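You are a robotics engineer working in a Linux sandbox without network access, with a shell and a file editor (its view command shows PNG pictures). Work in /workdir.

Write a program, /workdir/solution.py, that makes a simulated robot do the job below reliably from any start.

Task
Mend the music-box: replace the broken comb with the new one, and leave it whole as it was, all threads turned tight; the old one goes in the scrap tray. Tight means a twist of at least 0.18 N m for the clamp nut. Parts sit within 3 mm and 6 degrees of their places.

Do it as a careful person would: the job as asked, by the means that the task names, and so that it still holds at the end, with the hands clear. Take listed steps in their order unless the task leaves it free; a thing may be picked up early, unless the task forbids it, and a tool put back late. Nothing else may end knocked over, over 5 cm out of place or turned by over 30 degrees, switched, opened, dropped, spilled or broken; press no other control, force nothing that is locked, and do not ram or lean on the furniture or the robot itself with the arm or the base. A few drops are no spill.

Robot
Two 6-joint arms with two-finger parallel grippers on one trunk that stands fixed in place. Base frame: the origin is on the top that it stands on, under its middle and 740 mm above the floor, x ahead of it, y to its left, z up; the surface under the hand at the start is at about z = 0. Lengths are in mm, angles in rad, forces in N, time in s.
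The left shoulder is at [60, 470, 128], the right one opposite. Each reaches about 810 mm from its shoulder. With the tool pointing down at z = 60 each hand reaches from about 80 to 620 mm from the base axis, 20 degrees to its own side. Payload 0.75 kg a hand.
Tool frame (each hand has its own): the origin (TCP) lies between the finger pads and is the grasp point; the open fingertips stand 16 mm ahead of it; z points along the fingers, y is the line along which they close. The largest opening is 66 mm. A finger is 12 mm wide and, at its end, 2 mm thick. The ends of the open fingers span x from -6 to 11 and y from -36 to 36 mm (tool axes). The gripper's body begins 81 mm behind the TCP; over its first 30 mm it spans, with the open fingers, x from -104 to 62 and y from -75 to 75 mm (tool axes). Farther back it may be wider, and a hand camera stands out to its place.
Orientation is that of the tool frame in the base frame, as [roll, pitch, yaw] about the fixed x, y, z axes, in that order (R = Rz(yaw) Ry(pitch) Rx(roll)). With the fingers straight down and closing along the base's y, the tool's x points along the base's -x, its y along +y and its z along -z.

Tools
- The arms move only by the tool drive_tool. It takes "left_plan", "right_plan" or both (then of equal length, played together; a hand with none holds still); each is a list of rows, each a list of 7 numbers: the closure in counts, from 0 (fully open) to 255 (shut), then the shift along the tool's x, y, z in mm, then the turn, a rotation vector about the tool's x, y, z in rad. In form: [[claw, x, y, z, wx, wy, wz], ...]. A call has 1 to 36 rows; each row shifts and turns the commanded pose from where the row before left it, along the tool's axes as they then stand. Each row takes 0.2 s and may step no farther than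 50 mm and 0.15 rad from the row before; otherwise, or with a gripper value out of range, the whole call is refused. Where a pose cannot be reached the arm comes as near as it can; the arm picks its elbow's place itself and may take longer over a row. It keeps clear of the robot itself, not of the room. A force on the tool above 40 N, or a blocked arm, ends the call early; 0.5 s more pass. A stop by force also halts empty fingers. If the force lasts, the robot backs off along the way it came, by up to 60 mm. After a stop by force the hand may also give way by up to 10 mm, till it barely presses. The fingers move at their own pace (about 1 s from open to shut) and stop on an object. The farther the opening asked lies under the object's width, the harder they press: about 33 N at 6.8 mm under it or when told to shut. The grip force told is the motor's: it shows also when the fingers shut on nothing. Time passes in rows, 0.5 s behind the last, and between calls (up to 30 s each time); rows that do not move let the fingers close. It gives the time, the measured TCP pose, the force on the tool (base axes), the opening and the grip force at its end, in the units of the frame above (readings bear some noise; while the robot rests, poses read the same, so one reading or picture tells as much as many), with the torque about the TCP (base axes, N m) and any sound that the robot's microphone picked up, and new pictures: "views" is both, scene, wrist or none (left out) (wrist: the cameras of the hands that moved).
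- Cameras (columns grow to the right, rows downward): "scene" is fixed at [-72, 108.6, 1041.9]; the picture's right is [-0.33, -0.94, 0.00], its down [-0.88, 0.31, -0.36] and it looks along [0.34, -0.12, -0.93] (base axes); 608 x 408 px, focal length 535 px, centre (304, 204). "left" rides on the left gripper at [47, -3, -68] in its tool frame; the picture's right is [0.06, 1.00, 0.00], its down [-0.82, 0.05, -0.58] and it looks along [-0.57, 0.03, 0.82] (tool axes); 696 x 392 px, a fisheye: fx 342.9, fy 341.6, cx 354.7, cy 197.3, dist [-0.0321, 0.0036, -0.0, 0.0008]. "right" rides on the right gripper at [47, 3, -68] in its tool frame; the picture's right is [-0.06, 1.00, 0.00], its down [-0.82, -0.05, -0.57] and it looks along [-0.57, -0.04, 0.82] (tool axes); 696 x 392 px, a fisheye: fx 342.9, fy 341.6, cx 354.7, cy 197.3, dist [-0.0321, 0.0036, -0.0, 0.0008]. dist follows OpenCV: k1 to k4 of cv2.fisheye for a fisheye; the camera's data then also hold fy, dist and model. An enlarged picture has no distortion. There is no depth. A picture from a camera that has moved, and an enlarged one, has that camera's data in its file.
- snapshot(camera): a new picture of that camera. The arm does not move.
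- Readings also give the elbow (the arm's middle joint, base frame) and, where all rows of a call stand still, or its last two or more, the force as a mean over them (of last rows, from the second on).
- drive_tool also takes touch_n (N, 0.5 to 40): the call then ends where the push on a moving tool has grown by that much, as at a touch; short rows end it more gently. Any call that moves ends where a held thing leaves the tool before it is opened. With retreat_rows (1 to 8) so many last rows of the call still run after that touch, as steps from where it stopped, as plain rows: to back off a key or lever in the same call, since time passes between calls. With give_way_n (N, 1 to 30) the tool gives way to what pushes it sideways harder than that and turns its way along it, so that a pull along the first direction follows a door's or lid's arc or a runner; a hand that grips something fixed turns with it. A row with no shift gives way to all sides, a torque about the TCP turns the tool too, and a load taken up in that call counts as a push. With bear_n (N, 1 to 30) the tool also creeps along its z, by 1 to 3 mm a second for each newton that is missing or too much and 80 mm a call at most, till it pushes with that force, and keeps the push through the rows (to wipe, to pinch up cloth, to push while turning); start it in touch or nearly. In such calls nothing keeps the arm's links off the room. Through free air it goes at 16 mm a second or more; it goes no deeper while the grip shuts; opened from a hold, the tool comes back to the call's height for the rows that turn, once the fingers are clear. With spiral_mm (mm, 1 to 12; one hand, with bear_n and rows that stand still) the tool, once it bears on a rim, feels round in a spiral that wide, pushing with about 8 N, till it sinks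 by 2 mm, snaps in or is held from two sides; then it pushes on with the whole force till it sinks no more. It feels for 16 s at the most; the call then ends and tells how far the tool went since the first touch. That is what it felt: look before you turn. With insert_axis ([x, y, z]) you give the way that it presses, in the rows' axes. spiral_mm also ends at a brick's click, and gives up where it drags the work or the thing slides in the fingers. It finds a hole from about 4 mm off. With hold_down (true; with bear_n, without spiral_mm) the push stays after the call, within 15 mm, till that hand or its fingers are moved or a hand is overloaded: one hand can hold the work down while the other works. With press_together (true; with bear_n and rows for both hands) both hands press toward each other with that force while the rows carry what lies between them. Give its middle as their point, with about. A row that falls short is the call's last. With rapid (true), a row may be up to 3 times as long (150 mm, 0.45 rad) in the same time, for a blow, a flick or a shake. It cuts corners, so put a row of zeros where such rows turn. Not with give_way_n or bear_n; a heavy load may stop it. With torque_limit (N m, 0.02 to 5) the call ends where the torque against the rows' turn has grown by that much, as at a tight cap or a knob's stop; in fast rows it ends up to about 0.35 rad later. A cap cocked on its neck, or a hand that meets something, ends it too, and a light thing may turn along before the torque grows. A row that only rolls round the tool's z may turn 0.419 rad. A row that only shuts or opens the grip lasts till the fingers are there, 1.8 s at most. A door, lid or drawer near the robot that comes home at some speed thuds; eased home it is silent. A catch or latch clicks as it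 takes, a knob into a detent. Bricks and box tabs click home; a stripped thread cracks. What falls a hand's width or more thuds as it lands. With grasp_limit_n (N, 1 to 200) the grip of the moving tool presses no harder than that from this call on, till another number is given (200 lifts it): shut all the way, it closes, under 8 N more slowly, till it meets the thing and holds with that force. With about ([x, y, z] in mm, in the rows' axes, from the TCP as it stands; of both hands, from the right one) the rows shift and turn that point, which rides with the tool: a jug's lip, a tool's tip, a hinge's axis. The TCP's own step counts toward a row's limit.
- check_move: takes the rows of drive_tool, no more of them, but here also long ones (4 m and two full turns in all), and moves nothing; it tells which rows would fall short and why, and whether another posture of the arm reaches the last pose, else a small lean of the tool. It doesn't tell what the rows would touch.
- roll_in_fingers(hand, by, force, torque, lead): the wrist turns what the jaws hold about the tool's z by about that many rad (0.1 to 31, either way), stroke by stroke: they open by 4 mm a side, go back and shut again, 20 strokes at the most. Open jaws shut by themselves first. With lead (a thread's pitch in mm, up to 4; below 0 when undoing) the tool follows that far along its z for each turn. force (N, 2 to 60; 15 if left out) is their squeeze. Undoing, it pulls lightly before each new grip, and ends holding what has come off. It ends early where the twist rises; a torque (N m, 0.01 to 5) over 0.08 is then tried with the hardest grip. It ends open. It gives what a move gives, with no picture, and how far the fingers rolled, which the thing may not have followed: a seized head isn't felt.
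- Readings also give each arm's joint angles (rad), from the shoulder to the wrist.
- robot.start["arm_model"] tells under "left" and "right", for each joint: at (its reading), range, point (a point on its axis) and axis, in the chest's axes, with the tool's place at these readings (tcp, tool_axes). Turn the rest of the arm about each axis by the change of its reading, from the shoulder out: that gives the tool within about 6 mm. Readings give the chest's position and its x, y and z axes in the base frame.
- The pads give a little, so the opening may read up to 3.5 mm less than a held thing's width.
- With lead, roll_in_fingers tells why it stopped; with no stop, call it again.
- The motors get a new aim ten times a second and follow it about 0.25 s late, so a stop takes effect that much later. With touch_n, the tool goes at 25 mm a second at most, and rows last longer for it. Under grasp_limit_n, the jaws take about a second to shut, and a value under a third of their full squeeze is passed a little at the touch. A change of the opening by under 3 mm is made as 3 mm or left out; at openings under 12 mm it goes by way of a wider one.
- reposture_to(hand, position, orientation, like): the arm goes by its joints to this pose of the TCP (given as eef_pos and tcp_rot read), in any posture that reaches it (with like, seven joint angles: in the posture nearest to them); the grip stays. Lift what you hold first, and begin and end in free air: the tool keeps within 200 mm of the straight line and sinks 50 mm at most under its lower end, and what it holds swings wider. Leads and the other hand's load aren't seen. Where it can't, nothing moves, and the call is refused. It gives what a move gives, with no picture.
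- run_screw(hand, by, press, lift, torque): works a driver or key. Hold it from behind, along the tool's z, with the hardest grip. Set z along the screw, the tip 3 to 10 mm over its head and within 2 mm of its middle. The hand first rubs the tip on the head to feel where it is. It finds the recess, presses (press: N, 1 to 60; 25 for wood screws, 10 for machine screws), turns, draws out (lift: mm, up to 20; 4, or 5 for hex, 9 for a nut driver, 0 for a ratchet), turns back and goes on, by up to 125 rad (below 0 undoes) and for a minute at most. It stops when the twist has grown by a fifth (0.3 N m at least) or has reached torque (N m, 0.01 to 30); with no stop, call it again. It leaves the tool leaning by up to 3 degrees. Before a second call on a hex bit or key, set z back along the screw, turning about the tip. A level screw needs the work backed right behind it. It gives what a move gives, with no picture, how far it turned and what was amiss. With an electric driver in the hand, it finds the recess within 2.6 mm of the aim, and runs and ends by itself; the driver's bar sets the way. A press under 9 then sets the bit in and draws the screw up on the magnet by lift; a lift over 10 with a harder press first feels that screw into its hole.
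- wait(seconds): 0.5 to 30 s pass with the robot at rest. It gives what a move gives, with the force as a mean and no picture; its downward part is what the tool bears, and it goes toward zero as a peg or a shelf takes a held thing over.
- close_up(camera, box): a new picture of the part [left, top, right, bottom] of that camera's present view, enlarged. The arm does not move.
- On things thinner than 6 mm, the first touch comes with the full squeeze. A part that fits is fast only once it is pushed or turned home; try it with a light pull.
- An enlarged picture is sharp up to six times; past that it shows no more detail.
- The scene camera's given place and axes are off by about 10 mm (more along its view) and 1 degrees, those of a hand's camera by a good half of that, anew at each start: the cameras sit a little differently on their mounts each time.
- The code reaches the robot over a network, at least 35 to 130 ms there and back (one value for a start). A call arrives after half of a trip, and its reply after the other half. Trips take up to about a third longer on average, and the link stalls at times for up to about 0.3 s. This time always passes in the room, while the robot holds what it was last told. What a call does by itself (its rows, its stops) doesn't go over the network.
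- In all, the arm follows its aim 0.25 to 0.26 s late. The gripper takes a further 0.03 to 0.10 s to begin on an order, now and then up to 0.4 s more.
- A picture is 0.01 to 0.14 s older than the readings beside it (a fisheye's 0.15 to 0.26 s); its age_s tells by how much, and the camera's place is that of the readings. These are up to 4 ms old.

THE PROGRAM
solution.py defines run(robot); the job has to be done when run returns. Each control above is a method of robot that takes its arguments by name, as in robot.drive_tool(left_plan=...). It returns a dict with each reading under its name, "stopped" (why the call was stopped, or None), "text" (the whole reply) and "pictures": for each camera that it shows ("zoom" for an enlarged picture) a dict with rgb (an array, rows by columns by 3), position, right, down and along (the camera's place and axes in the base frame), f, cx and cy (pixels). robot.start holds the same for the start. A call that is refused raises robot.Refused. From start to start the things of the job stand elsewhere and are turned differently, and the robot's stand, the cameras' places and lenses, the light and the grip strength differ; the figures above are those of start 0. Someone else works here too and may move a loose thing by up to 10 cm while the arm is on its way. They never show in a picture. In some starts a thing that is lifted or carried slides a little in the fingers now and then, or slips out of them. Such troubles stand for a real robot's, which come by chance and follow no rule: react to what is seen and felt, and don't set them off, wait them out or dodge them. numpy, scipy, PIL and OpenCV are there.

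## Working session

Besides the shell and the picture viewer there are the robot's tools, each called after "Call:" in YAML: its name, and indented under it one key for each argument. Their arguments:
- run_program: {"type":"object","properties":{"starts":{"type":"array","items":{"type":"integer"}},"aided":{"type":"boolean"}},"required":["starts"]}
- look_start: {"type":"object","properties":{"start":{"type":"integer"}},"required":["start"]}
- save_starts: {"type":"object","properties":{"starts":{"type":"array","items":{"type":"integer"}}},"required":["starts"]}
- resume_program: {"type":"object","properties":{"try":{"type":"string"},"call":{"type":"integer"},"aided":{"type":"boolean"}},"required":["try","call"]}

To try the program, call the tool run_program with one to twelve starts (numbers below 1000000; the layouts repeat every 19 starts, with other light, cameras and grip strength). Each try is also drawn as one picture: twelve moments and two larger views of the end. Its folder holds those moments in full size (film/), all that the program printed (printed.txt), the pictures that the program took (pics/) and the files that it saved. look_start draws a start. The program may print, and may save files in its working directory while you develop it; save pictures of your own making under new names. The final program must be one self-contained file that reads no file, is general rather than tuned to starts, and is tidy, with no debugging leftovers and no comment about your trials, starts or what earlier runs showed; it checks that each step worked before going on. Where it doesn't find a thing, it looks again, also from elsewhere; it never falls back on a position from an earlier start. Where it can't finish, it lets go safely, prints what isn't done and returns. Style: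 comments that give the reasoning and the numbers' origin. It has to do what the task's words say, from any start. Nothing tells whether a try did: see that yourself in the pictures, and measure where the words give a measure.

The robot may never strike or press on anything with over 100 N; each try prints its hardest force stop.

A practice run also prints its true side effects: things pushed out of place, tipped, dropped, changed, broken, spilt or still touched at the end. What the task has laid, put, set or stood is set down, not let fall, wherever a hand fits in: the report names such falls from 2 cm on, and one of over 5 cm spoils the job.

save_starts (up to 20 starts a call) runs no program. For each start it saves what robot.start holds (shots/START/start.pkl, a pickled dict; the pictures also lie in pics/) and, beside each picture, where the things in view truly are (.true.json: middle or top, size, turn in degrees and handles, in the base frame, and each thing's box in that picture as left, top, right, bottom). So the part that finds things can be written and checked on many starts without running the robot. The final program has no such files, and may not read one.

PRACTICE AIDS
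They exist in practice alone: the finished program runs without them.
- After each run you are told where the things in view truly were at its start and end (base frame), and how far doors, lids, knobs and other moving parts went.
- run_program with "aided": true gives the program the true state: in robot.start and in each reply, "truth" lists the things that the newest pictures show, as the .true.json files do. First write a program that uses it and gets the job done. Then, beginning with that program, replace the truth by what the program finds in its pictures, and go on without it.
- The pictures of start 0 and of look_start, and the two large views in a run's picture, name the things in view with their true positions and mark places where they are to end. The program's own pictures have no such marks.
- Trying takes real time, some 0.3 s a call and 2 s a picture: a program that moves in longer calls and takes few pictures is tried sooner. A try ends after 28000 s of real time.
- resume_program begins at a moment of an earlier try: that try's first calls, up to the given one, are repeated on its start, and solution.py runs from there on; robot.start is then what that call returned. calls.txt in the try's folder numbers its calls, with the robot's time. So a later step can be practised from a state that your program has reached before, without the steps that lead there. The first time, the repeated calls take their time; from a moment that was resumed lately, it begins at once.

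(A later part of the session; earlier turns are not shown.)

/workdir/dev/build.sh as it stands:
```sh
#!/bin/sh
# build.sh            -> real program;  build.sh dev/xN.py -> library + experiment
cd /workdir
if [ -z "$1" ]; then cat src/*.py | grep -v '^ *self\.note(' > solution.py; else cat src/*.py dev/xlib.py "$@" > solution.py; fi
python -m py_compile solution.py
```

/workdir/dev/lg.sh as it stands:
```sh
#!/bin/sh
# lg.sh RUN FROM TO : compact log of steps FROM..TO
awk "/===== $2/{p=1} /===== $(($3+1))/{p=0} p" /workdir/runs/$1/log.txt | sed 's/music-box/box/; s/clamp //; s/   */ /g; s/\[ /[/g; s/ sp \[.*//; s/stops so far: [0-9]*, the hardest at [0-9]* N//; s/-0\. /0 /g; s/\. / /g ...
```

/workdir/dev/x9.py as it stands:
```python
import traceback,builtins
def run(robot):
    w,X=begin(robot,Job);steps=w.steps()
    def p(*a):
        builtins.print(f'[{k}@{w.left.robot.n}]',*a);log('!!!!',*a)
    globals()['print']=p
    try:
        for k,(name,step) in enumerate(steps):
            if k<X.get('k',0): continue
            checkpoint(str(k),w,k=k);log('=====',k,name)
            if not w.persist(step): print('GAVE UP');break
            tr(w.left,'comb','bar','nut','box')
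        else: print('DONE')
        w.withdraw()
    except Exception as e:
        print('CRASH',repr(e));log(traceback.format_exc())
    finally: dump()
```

Call:
run_program:
  starts: [0,3,5,8,13,17]
  aided: true

```text
start 0: the program crashed; ended at 0 s after 0 calls; force stops 0; side effects: none; picture: runs/025_start0/film.png
truly, at the start (base frame, mm): musical box middle [203.0, -20.0, 40.0], turned -65.0 degrees; new comb middle [418.0, -257.0, 5.0], turned -79.0 degrees; clamp bar middle [170.0, -35.0, 56.0], turned -65.0 degrees; clamp nut middle [153.0, 3.0, 67.0], turned -65.0 degrees; clamp nut middle [188.0, -73.0, 67.0], turned -65.0 degrees; broken comb middle [190.0, -26.0, 47.0], turned -65.0 degrees; scrap tray inside top [280.0, 303.0, 4.0], turned -104.0 degrees; scrap tray middle [280.0, 303.0, 13.0], turned -104.0 degrees; leaflet middle [610.0, 67.0, 133.0], turned -81.0 degrees
truly, at the end (base frame, mm): musical box middle [203.0, -20.0, 40.0], turned -65.0 degrees; new comb middle [418.0, -257.0, 5.0], turned -79.0 degrees; clamp bar middle [170.0, -35.0, 56.0], turned -65.0 degrees; clamp nut middle [153.0, 3.0, 67.0], turned -65.0 degrees; clamp nut middle [188.0, -73.0, 67.0], turned -65.0 degrees; broken comb middle [190.0, -26.0, 47.0], turned -65.0 degrees; scrap tray inside top [280.0, 303.0, 4.0], turned -104.0 degrees; scrap tray middle [280.0, 303.0, 13.0], turned -104.0 degrees; leaflet middle [610.0, 67.0, 133.0], turned -81.0 degrees
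[0@0] CRASH TypeError("run.<locals>.p() got an unexpected keyword argument 'file'")
Traceback (most recent call last):
  File "solution.py", line 1655, in run
    checkpoint(str(k),w,k=k);log('=====',k,name)
    ~~~~~~~~~~^^^^^^^^^^^^^^
  File "solution.py", line 1619, in checkpoint
    pickle.dump(d,open(f'cp_{name}.pkl','wb'));log('CHECKPOINT',name,r.n)
                                               ~~~^^^^^^^^^^^^^^^^^^^^^^^
  File "solution.py", line 1595, in log
    def log(*a): print(*a,file=LOG,flush=True)
                 ~~~~~^^^^^^^^^^^^^^^^^^^^^^^^
TypeError: run.<locals>.p() got an unexpected keyword argument 'file'

During handling of the above exception, another exception occurred:

Traceback (most recent call last):
  File "solution.py", line 1661, in run
    print('CRASH',repr(e));log(traceback.format_exc())
    ~~~~~^^^^^^^^^^^^^^^^^
  File "solution.py", line 1650, in p
    builtins.print(f'[{k}@{w.left.robot.n}]',*a);log('!!!!',*a)
                                                 ~~~^^^^^^^^^^^
  File "solution.py", line 1595, in log
    def log(*a): print(*a,file=LOG,flush=True)
                 ~~~~~^^^^^^^^^^^^^^^^^^^^^^^^
TypeError: run.<locals>.p() got an unexpected keyword argument 'file'

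start 3: the program crashed; ended at 0 s after 0 calls; force stops 0; side effects: none; picture: runs/025_start3/film.png
truly, at the start (base frame, mm): musical box middle [234.0, -164.0, 40.0], turned -76.0 degrees; new comb middle [270.0, -414.0, 5.0], turned 144.0 degrees; clamp bar middle [200.0, -173.0, 56.0], turned -76.0 degrees; clamp nut middle [189.0, -132.0, 67.0], turned -76.0 degrees; clamp nut middle [210.0, -214.0, 67.0], turned -76.0 degrees; broken comb middle [220.0, -168.0, 47.0], turned -76.0 degrees; scrap tray inside top [211.0, 210.0, 4.0], turned -58.0 degrees; leaflet middle [495.0, -82.0, 133.0], turned -88.0 degrees; scrap tray middle [211.0, 210.0, 13.0], turned -58.0 degrees
truly, at the end (base frame, mm): musical box middle [234.0, -164.0, 40.0], turned -76.0 degrees; new comb middle [270.0, -414.0, 5.0], turned 144.0 degrees; clamp bar middle [200.0, -173.0, 56.0], turned -76.0 degrees; clamp nut middle [189.0, -132.0, 67.0], turned -76.0 degrees; clamp nut middle [210.0, -214.0, 67.0], turned -76.0 degrees; broken comb middle [220.0, -168.0, 47.0], turned -76.0 degrees; scrap tray inside top [211.0, 210.0, 4.0], turned -58.0 degrees; leaflet middle [495.0, -82.0, 133.0], turned -88.0 degrees; scrap tray middle [211.0, 210.0, 13.0], turned -58.0 degrees
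[0@0] CRASH TypeError("run.<locals>.p() got an unexpected keyword argument 'file'")
Traceback (most recent call last):
  File "solution.py", line 1655, in run
    checkpoint(str(k),w,k=k);log('=====',k,name)
    ~~~~~~~~~~^^^^^^^^^^^^^^
  File "solution.py", line 1619, in checkpoint
    pickle.dump(d,open(f'cp_{name}.pkl','wb'));log('CHECKPOINT',name,r.n)
                                               ~~~^^^^^^^^^^^^^^^^^^^^^^^
  File "solution.py", line 1595, in log
    def log(*a): print(*a,file=LOG,flush=True)
                 ~~~~~^^^^^^^^^^^^^^^^^^^^^^^^
TypeError: run.<locals>.p() got an unexpected keyword argument 'file'

During handling of the above exception, another exception occurred:

Traceback (most recent call last):
  File "solution.py", line 1661, in run
    print('CRASH',repr(e));log(traceback.format_exc())
    ~~~~~^^^^^^^^^^^^^^^^^
  File "solution.py", line 1650, in p
    builtins.print(f'[{k}@{w.left.robot.n}]',*a);log('!!!!',*a)
                                                 ~~~^^^^^^^^^^^
  File "solution.py", line 1595, in log
    def log(*a): print(*a,file=LOG,flush=True)
                 ~~~~~^^^^^^^^^^^^^^^^^^^^^^^^
TypeError: run.<locals>.p() got an unexpected keyword argument 'file'

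start 5: the program crashed; ended at 0 s after 0 calls; force stops 0; side effects: none; picture: runs/025_start5/film.png
truly, at the start (base frame, mm): musical box middle [268.0, -22.0, 40.0], turned -75.0 degrees; new comb middle [413.0, -294.0, 5.0], turned -124.0 degrees; clamp bar middle [234.0, -31.0, 56.0], turned -75.0 degrees; clamp nut middle [223.0, 9.0, 67.0], turned -75.0 degrees; clamp nut middle [245.0, -72.0, 67.0], turned -75.0 degrees; broken comb middle [254.0, -25.0, 47.0], turned -75.0 degrees; scrap tray inside top [208.0, 303.0, 4.0], turned -80.0 degrees; leaflet middle [560.0, 23.0, 133.0], turned -100.0 degrees; scrap tray middle [208.0, 303.0, 13.0], turned -80.0 degrees
truly, at the end (base frame, mm): musical box middle [268.0, -22.0, 40.0], turned -75.0 degrees; new comb middle [413.0, -294.0, 5.0], turned -124.0 degrees; clamp bar middle [234.0, -31.0, 56.0], turned -75.0 degrees; clamp nut middle [223.0, 9.0, 67.0], turned -75.0 degrees; clamp nut middle [245.0, -72.0, 67.0], turned -75.0 degrees; broken comb middle [254.0, -25.0, 47.0], turned -75.0 degrees; scrap tray inside top [208.0, 303.0, 4.0], turned -80.0 degrees; leaflet middle [560.0, 23.0, 133.0], turned -100.0 degrees; scrap tray middle [208.0, 303.0, 13.0], turned -80.0 degrees
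[0@0] CRASH TypeError("run.<locals>.p() got an unexpected keyword argument 'file'")
Traceback (most recent call last):
  File "solution.py", line 1655, in run
    checkpoint(str(k),w,k=k);log('=====',k,name)
    ~~~~~~~~~~^^^^^^^^^^^^^^
  File "solution.py", line 1619, in checkpoint
    pickle.dump(d,open(f'cp_{name}.pkl','wb'));log('CHECKPOINT',name,r.n)
                                               ~~~^^^^^^^^^^^^^^^^^^^^^^^
  File "solution.py", line 1595, in log
    def log(*a): print(*a,file=LOG,flush=True)
                 ~~~~~^^^^^^^^^^^^^^^^^^^^^^^^
TypeError: run.<locals>.p() got an unexpected keyword argument 'file'

During handling of the above exception, another exception occurred:

Traceback (most recent call last):
  File "solution.py", line 1661, in run
    print('CRASH',repr(e));log(traceback.format_exc())
    ~~~~~^^^^^^^^^^^^^^^^^
  File "solution.py", line 1650, in p
    builtins.print(f'[{k}@{w.left.robot.n}]',*a);log('!!!!',*a)
                                                 ~~~^^^^^^^^^^^
  File "solution.py", line 1595, in log
    def log(*a): print(*a,file=LOG,flush=True)
                 ~~~~~^^^^^^^^^^^^^^^^^^^^^^^^
TypeError: run.<locals>.p() got an unexpected keyword argument 'file'

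start 8: the program crashed; ended at 0 s after 0 calls; force stops 0; side effects: none; picture: runs/025_start8/film.png
truly, at the start (base frame, mm): musical box middle [263.0, -7.0, 40.0], turned -95.0 degrees; new comb middle [190.0, -283.0, 5.0], turned -45.0 degrees; clamp bar middle [227.0, -4.0, 56.0], turned -95.0 degrees; clamp nut middle [231.0, 38.0, 67.0], turned -95.0 degrees; clamp nut middle [224.0, -46.0, 67.0], turned -95.0 degrees; broken comb middle [249.0, -5.0, 47.0], turned -95.0 degrees; scrap tray inside top [319.0, 322.0, 4.0], turned -65.0 degrees; leaflet middle [547.0, -37.0, 133.0], turned -90.0 degrees; scrap tray middle [319.0, 322.0, 13.0], turned -65.0 degrees
truly, at the end (base frame, mm): musical box middle [263.0, -7.0, 40.0], turned -95.0 degrees; new comb middle [190.0, -283.0, 5.0], turned -45.0 degrees; clamp bar middle [227.0, -4.0, 56.0], turned -95.0 degrees; clamp nut middle [231.0, 38.0, 67.0], turned -95.0 degrees; clamp nut middle [224.0, -46.0, 67.0], turned -95.0 degrees; broken comb middle [249.0, -5.0, 47.0], turned -95.0 degrees; scrap tray inside top [319.0, 322.0, 4.0], turned -65.0 degrees; leaflet middle [547.0, -37.0, 133.0], turned -90.0 degrees; scrap tray middle [319.0, 322.0, 13.0], turned -65.0 degrees
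[0@0] CRASH TypeError("run.<locals>.p() got an unexpected keyword argument 'file'")
Traceback (most recent call last):
  File "solution.py", line 1655, in run
    checkpoint(str(k),w,k=k);log('=====',k,name)
    ~~~~~~~~~~^^^^^^^^^^^^^^
  File "solution.py", line 1619, in checkpoint
    pickle.dump(d,open(f'cp_{name}.pkl','wb'));log('CHECKPOINT',name,r.n)
                                               ~~~^^^^^^^^^^^^^^^^^^^^^^^
  File "solution.py", line 1595, in log
    def log(*a): print(*a,file=LOG,flush=True)
                 ~~~~~^^^^^^^^^^^^^^^^^^^^^^^^
TypeError: run.<locals>.p() got an unexpected keyword argument 'file'

During handling of the above exception, another exception occurred:

Traceback (most recent call last):
  File "solution.py", line 1661, in run
    print('CRASH',repr(e));log(traceback.format_exc())
    ~~~~~^^^^^^^^^^^^^^^^^
  File "solution.py", line 1650, in p
    builtins.print(f'[{k}@{w.left.robot.n}]',*a);log('!!!!',*a)
                                                 ~~~^^^^^^^^^^^
  File "solution.py", line 1595, in log
    def log(*a): print(*a,file=LOG,flush=True)
                 ~~~~~^^^^^^^^^^^^^^^^^^^^^^^^
TypeError: run.<locals>.p() got an unexpected keyword argument 'file'

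start 13: the program crashed; ended at 0 s after 0 calls; force stops 0; side effects: none; picture: runs/025_start13/film.png
truly, at the start (base frame, mm): musical box middle [230.0, -31.0, 40.0], turned -130.0 degrees; new comb middle [440.0, -271.0, 5.0], turned -174.0 degrees; clamp bar middle [203.0, -8.0, 56.0], turned -130.0 degrees; clamp nut middle [230.0, 24.0, 67.0], turned -130.0 degrees; clamp nut middle [175.0, -40.0, 67.0], turned -130.0 degrees; broken comb middle [219.0, -22.0, 47.0], turned -130.0 degrees; scrap tray inside top [263.0, 297.0, 4.0], turned -121.0 degrees; scrap tray middle [263.0, 297.0, 13.0], turned -121.0 degrees; leaflet middle [618.0, 72.0, 133.0], turned -93.0 degrees
truly, at the end (base frame, mm): musical box middle [230.0, -31.0, 40.0], turned -130.0 degrees; new comb middle [440.0, -271.0, 5.0], turned -174.0 degrees; clamp bar middle [203.0, -8.0, 56.0], turned -130.0 degrees; clamp nut middle [230.0, 24.0, 67.0], turned -130.0 degrees; clamp nut middle [175.0, -40.0, 67.0], turned -130.0 degrees; broken comb middle [219.0, -22.0, 47.0], turned -130.0 degrees; scrap tray inside top [263.0, 297.0, 4.0], turned -121.0 degrees; scrap tray middle [263.0, 297.0, 13.0], turned -121.0 degrees; leaflet middle [618.0, 72.0, 133.0], turned -93.0 degrees
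[0@0] CRASH TypeError("run.<locals>.p() got an unexpected keyword argument 'file'")
Traceback (most recent call last):
  File "solution.py", line 1655, in run
    checkpoint(str(k),w,k=k);log('=====',k,name)
    ~~~~~~~~~~^^^^^^^^^^^^^^
  File "solution.py", line 1619, in checkpoint
    pickle.dump(d,open(f'cp_{name}.pkl','wb'));log('CHECKPOINT',name,r.n)
                                               ~~~^^^^^^^^^^^^^^^^^^^^^^^
  File "solution.py", line 1595, in log
    def log(*a): print(*a,file=LOG,flush=True)
                 ~~~~~^^^^^^^^^^^^^^^^^^^^^^^^
TypeError: run.<locals>.p() got an unexpected keyword argument 'file'

During handling of the above exception, another exception occurred:

Traceback (most recent call last):
  File "solution.py", line 1661, in run
    print('CRASH',repr(e));log(traceback.format_exc())
    ~~~~~^^^^^^^^^^^^^^^^^
  File "solution.py", line 1650, in p
    builtins.print(f'[{k}@{w.left.robot.n}]',*a);log('!!!!',*a)
                                                 ~~~^^^^^^^^^^^
  File "solution.py", line 1595, in log
    def log(*a): print(*a,file=LOG,flush=True)
                 ~~~~~^^^^^^^^^^^^^^^^^^^^^^^^
TypeError: run.<locals>.p() got an unexpected keyword argument 'file'

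start 17: the program crashed; ended at 0 s after 0 calls; force stops 0; side effects: none; picture: runs/025_start17/film.png
truly, at the start (base frame, mm): musical box middle [247.0, -10.0, 40.0], turned -89.0 degrees; new comb middle [246.0, -274.0, 5.0], turned 30.0 degrees; clamp bar middle [211.0, -10.0, 56.0], turned -89.0 degrees; clamp nut middle [210.0, 32.0, 67.0], turned -89.0 degrees; clamp nut middle [212.0, -52.0, 67.0], turned -89.0 degrees; broken comb middle [232.0, -10.0, 47.0], turned -89.0 degrees; scrap tray inside top [195.0, 287.0, 4.0], turned -118.0 degrees; leaflet middle [481.0, -50.0, 133.0], turned -91.0 degrees; scrap tray middle [195.0, 287.0, 13.0], turned -118.0 degrees
truly, at the end (base frame, mm): musical box middle [247.0, -10.0, 40.0], turned -89.0 degrees; new comb middle [246.0, -274.0, 5.0], turned 30.0 degrees; clamp bar middle [211.0, -10.0, 56.0], turned -89.0 degrees; clamp nut middle [210.0, 32.0, 67.0], turned -89.0 degrees; clamp nut middle [212.0, -52.0, 67.0], turned -89.0 degrees; broken comb middle [232.0, -10.0, 47.0], turned -89.0 degrees; scrap tray inside top [195.0, 287.0, 4.0], turned -118.0 degrees; leaflet middle [481.0, -50.0, 133.0], turned -91.0 degrees; scrap tray middle [195.0, 287.0, 13.0], turned -118.0 degrees
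[0@0] CRASH TypeError("run.<locals>.p() got an unexpected keyword argument 'file'")
Traceback (most recent call last):
  File "solution.py", line 1655, in run
    checkpoint(str(k),w,k=k);log('=====',k,name)
    ~~~~~~~~~~^^^^^^^^^^^^^^
  File "solution.py", line 1619, in checkpoint
    pickle.dump(d,open(f'cp_{name}.pkl','wb'));log('CHECKPOINT',name,r.n)
                                               ~~~^^^^^^^^^^^^^^^^^^^^^^^
  File "solution.py", line 1595, in log
    def log(*a): print(*a,file=LOG,flush=True)
                 ~~~~~^^^^^^^^^^^^^^^^^^^^^^^^
TypeError: run.<locals>.p() got an unexpected keyword argument 'file'

During handling of the above exception, another exception occurred:

Traceback (most recent call last):
  File "solution.py", line 1661, in run
    print('CRASH',repr(e));log(traceback.format_exc())
    ~~~~~^^^^^^^^^^^^^^^^^
  File "solution.py", line 1650, in p
    builtins.print(f'[{k}@{w.left.robot.n}]',*a);log('!!!!',*a)
                                                 ~~~^^^^^^^^^^^
  File "solution.py", line 1595, in log
    def log(*a): print(*a,file=LOG,flush=True)
                 ~~~~~^^^^^^^^^^^^^^^^^^^^^^^^
TypeError: run.<locals>.p() got an unexpected keyword argument 'file'
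```

```bash
cd /workdir && sed -i "s/^def log(\*a): print(\*a,file=LOG,flush=True)/def log(*a): LOG.write(' '.join(map(str,a))+'\\\\n');LOG.flush()/" dev/xlib.py && grep -n "^def log" dev/xlib.py && dev/build.sh dev/x9.py
```

```text
13:def log(*a): LOG.write(' '.join(map(str,a))+'\n');LOG.flush()
```

Call:
run_program:
  starts: [8]
  aided: true

```text
start 8: the program ran to its end; ended at 948 s after 570 calls; force stops 0; side effects: none; picture: runs/026_start8/film.png
truly, at the start (base frame, mm): musical box middle [263.0, -7.0, 40.0], turned -95.0 degrees; new comb middle [190.0, -283.0, 5.0], turned -45.0 degrees; clamp bar middle [227.0, -4.0, 56.0], turned -95.0 degrees; clamp nut middle [231.0, 38.0, 67.0], turned -95.0 degrees; clamp nut middle [224.0, -46.0, 67.0], turned -95.0 degrees; broken comb middle [249.0, -5.0, 47.0], turned -95.0 degrees; scrap tray inside top [319.0, 322.0, 4.0], turned -65.0 degrees; leaflet middle [547.0, -37.0, 133.0], turned -90.0 degrees; scrap tray middle [319.0, 322.0, 13.0], turned -65.0 degrees
truly, at the end (base frame, mm): musical box middle [263.0, -6.0, 40.0], turned -95.0 degrees; new comb middle [249.0, -5.0, 47.0], turned -94.0 degrees; clamp bar middle [227.0, -3.0, 56.0], turned -94.0 degrees; clamp nut middle [231.0, 38.0, 67.0], turned 2.0 degrees; clamp nut middle [224.0, -45.0, 67.0], turned -77.0 degrees; broken comb middle [325.0, 317.0, 9.0], turned -63.0 degrees; scrap tray inside top [316.0, 322.0, 4.0], turned -64.0 degrees; scrap tray middle [316.0, 322.0, 13.0], turned -64.0 degrees
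[8@567] DONE
```

```bash
cd /workdir; dev/lg.sh 026_start8 1 1 | grep -vE " see | part " | cut -c1-120; dev/lg.sh 026_start8 4 4 | grep -vE " see " | tail -14 | cut -c1-120;  dev/lg.sh 026_start8 7 7 | grep -vE " see " | cut -c1-120
```

```text
===== 1 take off the left nut
 down left nut [-1.83 -2.67 0.29 -0.04 -0.01 -0.47] F [1.8 -2.4 4.1] T [0.28 0.1 0.02] z 80.2
 regrip left nut [-1.52 2 1.29] F [1.1 -2.7 3.4] T [0.22 0.17 0.04] z 79.2
 stroke left nut [4.59 0.73 23.6 ] F [2.4 -5.6 3.6] T [0.36 0.36 0 ] z 78.7
 regrip left nut [-0.02 1 3.12] F [-1 4.4 0.3] T [0.04 0.04 0.03] z 78.1
 stroke left nut [4.59 1.46 23.9 ] F [5 -11 0.4] T [-0.25 -0.12 -0.08] z 81.2
 regrip left nut [0.28 -0.5 -1.95] F [5 -13.9 -1.2] T [0.28 0 0 ] z 83.9
 stroke left nut [4.58 2.19 24.2 ] F [1.4 -2 -3.1] T [-0.24 -0.06 -0.09] z 84.7
 regrip left nut [0.18 -1.2 -2.92] F [0.7 -3 -4.2] T [-0.16 0.03 0 ] z 85.6
 stroke left nut [4.59 2.92 24.2 ] F [-3.2 8.3 2.2] T [0.11 0.27 0.04] z 83.1
 regrip left nut [-0.42 1.3 1.61] F [-1 1 0.6] T [-0.06 0.05 0.03] z 81.8
 stroke left nut [4.59 3.65 23.6 ] F [0.7 -2.7 3.8] T [0.37 0.31 -0.01] z 81.8
 regrip left nut [-0.02 1.5 1.94] F [-1.8 2.7 0.6] T [0.12 0.04 -0.02] z 82.2
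 stroke left nut [4.59 4.38 23.6 ] F [0.6 -2.8 -0.1] T [0.26 0.31 0 ] z 82.4
 regrip left nut [0.58 1.4 2.18] F [1.8 -5 1.2] T [0.24 0.1 0.01] z 82.7
 stroke left nut [4.59 5.11 24.2 ] F [1.8 -1.8 2.3] T [0.42 0.31 0.02] z 82.9
 regrip left nut [1.28 1.4 2.01] F [-0.4 2.2 -0.3] T [-0.05 0.02 0 ] z 83.6
 stroke left nut [4.59 5.84 23.6 ] F [-2 5.3 -3.8] T [0.22 0.28 -0.01] z 84.2
 regrip left nut [0.48 0.8 1.34] F [1.2 -1 -2.2] T [-0.02 -0.04 -0.03] z 85.0
 stroke left nut [4.59 6.57 23.9 ] F [-0.6 2.8 -3.9] T [0.1 0.12 0.03] z 87.3
 pull box [0.4] F [2.2 -3.9 -5.6] T [-0.34 0.02 -0.01] z 87.7
 pull box [0.7] F [0.5 -2.4 -5.9] T [-0.32 -0.01 -0.01] z 88.0
 pull box [2.6] F [0.3 1.3 -7.2] T [-0.33 -0.01 0 ] z 89.9
 pull box [5.] F [-0.4 0.1 -7.9] T [-0.3 -0.03 -0.02] z 92.3
 #10 t=149 held l left nut 0.68 n=48 [0.5 0 1 0.2 0.3 0 ] gap 23.9
 #11 t=153 held l left nut 0.67 n=48 [0.8 0 0.6 0.1 0.1 0 ] gap 23.9
 #12 t=158 held l left nut 0.66 n=47 [0.8 0 0.7 0.2 0.2 0 ] gap 23.9
 [96 drive_tool] stopped in row 15 (left hand): TOUCH; CP now lies on the row's line, as far along as the tool got
 set down left nut [-0.05] F [2.3 -5.4 1.3] T [0.28 0.05 0.01] z 45.9
 nestle broken comb [4.4 -0.37 -3.74 -0.04 -0.15 -0.11] F [-0.3 -1.9 3.1] T [0.18 -0.01 -0.05] z 62.9
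 #33 t=372 part l broken comb 0.78 n=68 [0 -0.2 -0.2 -0.2 0.3 0.1]
 nestle broken comb [0.72 1.21 0.15 0.16 0.22 -0.11] F [-4.4 12.2 0.8] T [0.13 -0.01 -0.08] z 58.9
 #34 t=375 part l broken comb 0.79 n=69 [0.1 0.1 0.7 -0.8 0.9 -1 ]
 nestle broken comb [-1.8 1.55 0.64 -0.11 0.07 -1.99] F [-1.5 6.9 2.8] T [0.01 -0.14 0.06] z 58.3
 #35 t=378 held l broken comb 0.72 n=81 [-0.4 -0.4 1 0 -0.2 -2.7] gap 25.1
 #36 t=382 held l broken comb 0.68 n=76 [0.4 0 1.2 0.9 -2.3 -1.4] gap 24.5
 #37 t=391 held l broken comb 0.85 n=93 [0.8 0 1.1 0.3 -4.4 -1.6] gap 24.5
 #38 t=394 held l broken comb 0.78 n=86 [0.9 0.1 1 0.3 -4.5 -1.3] gap 24.5
 #39 t=398 held l broken comb 0.70 n=78 [0.8 0 1.1 0.6 -4.6 -1.3] gap 24.5
 #40 t=402 held l broken comb 0.73 n=81 [0.8 0 1.1 0.1 -4.8 -1.3] gap 24.5
 [247 drive_tool] stopped in row 33 (left hand): TOUCH; CP now lies on the row's line, as far along as the tool got
 set down broken comb [3.83] F [0.7 -1.8 -0.5] T [0.08 -0.11 -0.05] z 23.7
 #41 t=414 part l broken comb 0.65 n=79 [-333.2 51 -38 0 -0.1 30.6]
===== 7 tighten the right nut
 #77 t=602 part r right nut 0.76 n=54 [53.5 -0.5 -33.8 0 0 0.4]
 #78 t=605 part r right nut 0.74 n=52 [53.3 -0.5 -33.8 0 0 0.4]
 #79 t=609 part r right nut 0.75 n=53 [53.2 -0.4 -33.8 0 0 0.4]
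 #80 t=614 part r right nut 0.73 n=52 [53.1 -0.4 -33.8 0 0 0.4]
 #81 t=618 part r right nut 0.71 n=50 [53.1 -0.3 -33.8 0 0 0.4]
 #82 t=622 part r right nut 0.72 n=51 [53 -0.4 -33.8 0 0 0.4]
 down right nut [-0.79 1.26 -0.53 -0.01 -0.05 -0.07] F [-0.1 -0.9 4.2] T [-0.29 0.14 0.01] z 47.2
 #83 t=626 held r right nut 0.66 n=47 [0 -0.1 0.8 0 0.1 0 ] gap 23.6
 #84 t=630 held r right nut 0.62 n=45 [-0.2 -0.1 1 0 0.3 0 ] gap 23.6
 #85 t=637 held r right nut 0.65 n=47 [0.3 0.2 0.3 0.1 0.2 0 ] gap 23.6
 holes right nut [6.88 3.26 37.53] F [-4.4 -9.8 -2.9] T [0.3 -0.22 0.01] z 117.7
 #86 t=641 held r right nut 0.62 n=44 [-0.2 -0.1 0.4 -1 4 0 ] gap 23.6
 holes right nut [-1.37 0.33 13.38] F [-2.8 -5 0.9] T [0.08 -0.12 0.01] z 93.4
 #87 t=645 held r right nut 0.57 n=41 [0.1 0 -0.2 -1 3.9 0 ] gap 23.6
 holes right nut [-0.22 -0.12 9.85] F [-0.2 1 2.4] T [-0.26 0.13 0.08] z 90.5
 [407 drive_tool] stopped in row 8 (right hand): TOUCH; CP now lies on the row's line, as far along as the tool got
 #88 t=649 held r right nut 0.66 n=47 [0.1 -0.1 -0.1 -1.2 3.8 0 ] gap 23.6
 holes right nut [1.29 -0.15 7.11] F [-2 -5.3 -1.4] T [0.27 -0.08 -0.04] z 87.7
 stroke right nut [-0.99 5.84 23.6 ] F [-4 -8 -2.6] T [0.15 -0.13 0.03] z 87.9
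 regrip right nut [0.48 0.69 -2.29] F [-3.2 -7.4 -0.1] T [0.16 0.05 -0.06] z 88.6
 stroke right nut [-4.59 5.11 23.6 ] F [3.3 5.4 5 ] T [-0.3 0.01 0.06] z 89.3
 regrip right nut [-0.32 -1.11 -2.42] F [0 0 1.4] T [-0.04 0.01 0 ] z 88.0
 stroke right nut [-4.59 4.38 23.6 ] F [-3.3 -6.8 -0.2] T [0.11 -0.13 -0.04] z 86.7
 regrip right nut [-0.32 -0.71 -1.35] F [-0.8 -3.6 0.2] T [0.09 -0.2 0.01] z 86.2
 stroke right nut [-4.6 3.65 23.6 ] F [1.4 0.1 3.9] T [-0.15 -0.1 0.07] z 85.2
 regrip right nut [-0.22 -0.11 -0.08] F [-4.2 -9.1 -1.1] T [0.19 -0.01 -0.07] z 84.2
 stroke right nut [-4.6 2.92 23.6 ] F [1.7 1.5 4.5] T [-0.29 -0.14 0.07] z 83.7
 regrip right nut [-0.62 -0.71 -0.11] F [1.6 3.3 2.2] T [-0.15 -0.03 0.03] z 83.5
 stroke right nut [-4.6 2.18 23.9 ] F [-2.8 -7.1 0.1] T [0.23 -0.15 -0.03] z 82.5
 regrip right nut [0.48 -0.71 0.86] F [-1.6 -3.8 -1.5] T [0.27 -0.11 -0.04] z 81.8
 stroke right nut [-4.61 1.45 23.9 ] F [2.2 2.7 4.5] T [-0.19 -0.04 0.04] z 80.9
 regrip right nut [-0.42 -0.01 1.22] F [-0.5 -1.1 0.1] T [0.05 0.07 -0.05] z 80.7
 stroke right nut [-4.6 0.72 24.2 ] F [0.8 0.9 4 ] T [-0.23 0.16 0.1 ] z 79.9
 regrip right nut [-0.22 0.09 0.99] F [-1.4 -3.7 -0.1] T [0.1 -0.09 0.01] z 80.2
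 stroke right nut [-4.6 -0.01 24.2 ] F [-3.7 -8 -0.2] T [0.6 -0.3 -0.03] z 79.8
 regrip right nut [0.48 -0.31 1.26] F [2.2 4.9 2.8] T [-0.22 0.18 0.01] z 79.2
 stroke right nut [-4.6 -0.75 23.6 ] F [-2.4 -4.5 -0.7] T [0.38 -0.28 -0.02] z 78.9
 regrip right nut [-0.02 0.29 0.63] F [0.4 -1.8 -1.1] T [-0.08 0.12 0.02] z 79.1
 [450 drive_tool] stopped in row 8 (right hand): the torque grew by the amount asked; CP is now the measured one
 stroke right nut [-1 -0.9 23.9] F [-2.3 -3.6 0.1] T [0.24 -0.27 -0.16] z 79.1
 #89 t=758 part r right nut 0.51 n=37 [0.2 0 0 0 0 0 ]
 #90 t=762 part r right nut 0.47 n=34 [0.2 -0.2 0.1 0 0 0 ]
 #91 t=766 part r right nut 0.50 n=36 [0.3 -0.1 0.2 0 0 0 ]
 #92 t=770 part r right nut 0.45 n=33 [0.3 -0.1 0 0 0 0 ]
 down right nut [-0.06 0.41 0.38 0.08 0 -0.07] F [0.3 1 4 ] T [-0.35 0.09 0.02] z 80.1
 [470 drive_tool] stopped in row 3 (right hand): the torque grew by the amount asked; CP is now the measured one
 stroke right nut [-0.03 0 23.6 ] F [-2.2 -3.6 -0.5] T [0.32 -0.27 -0.1 ] z 78.9
```

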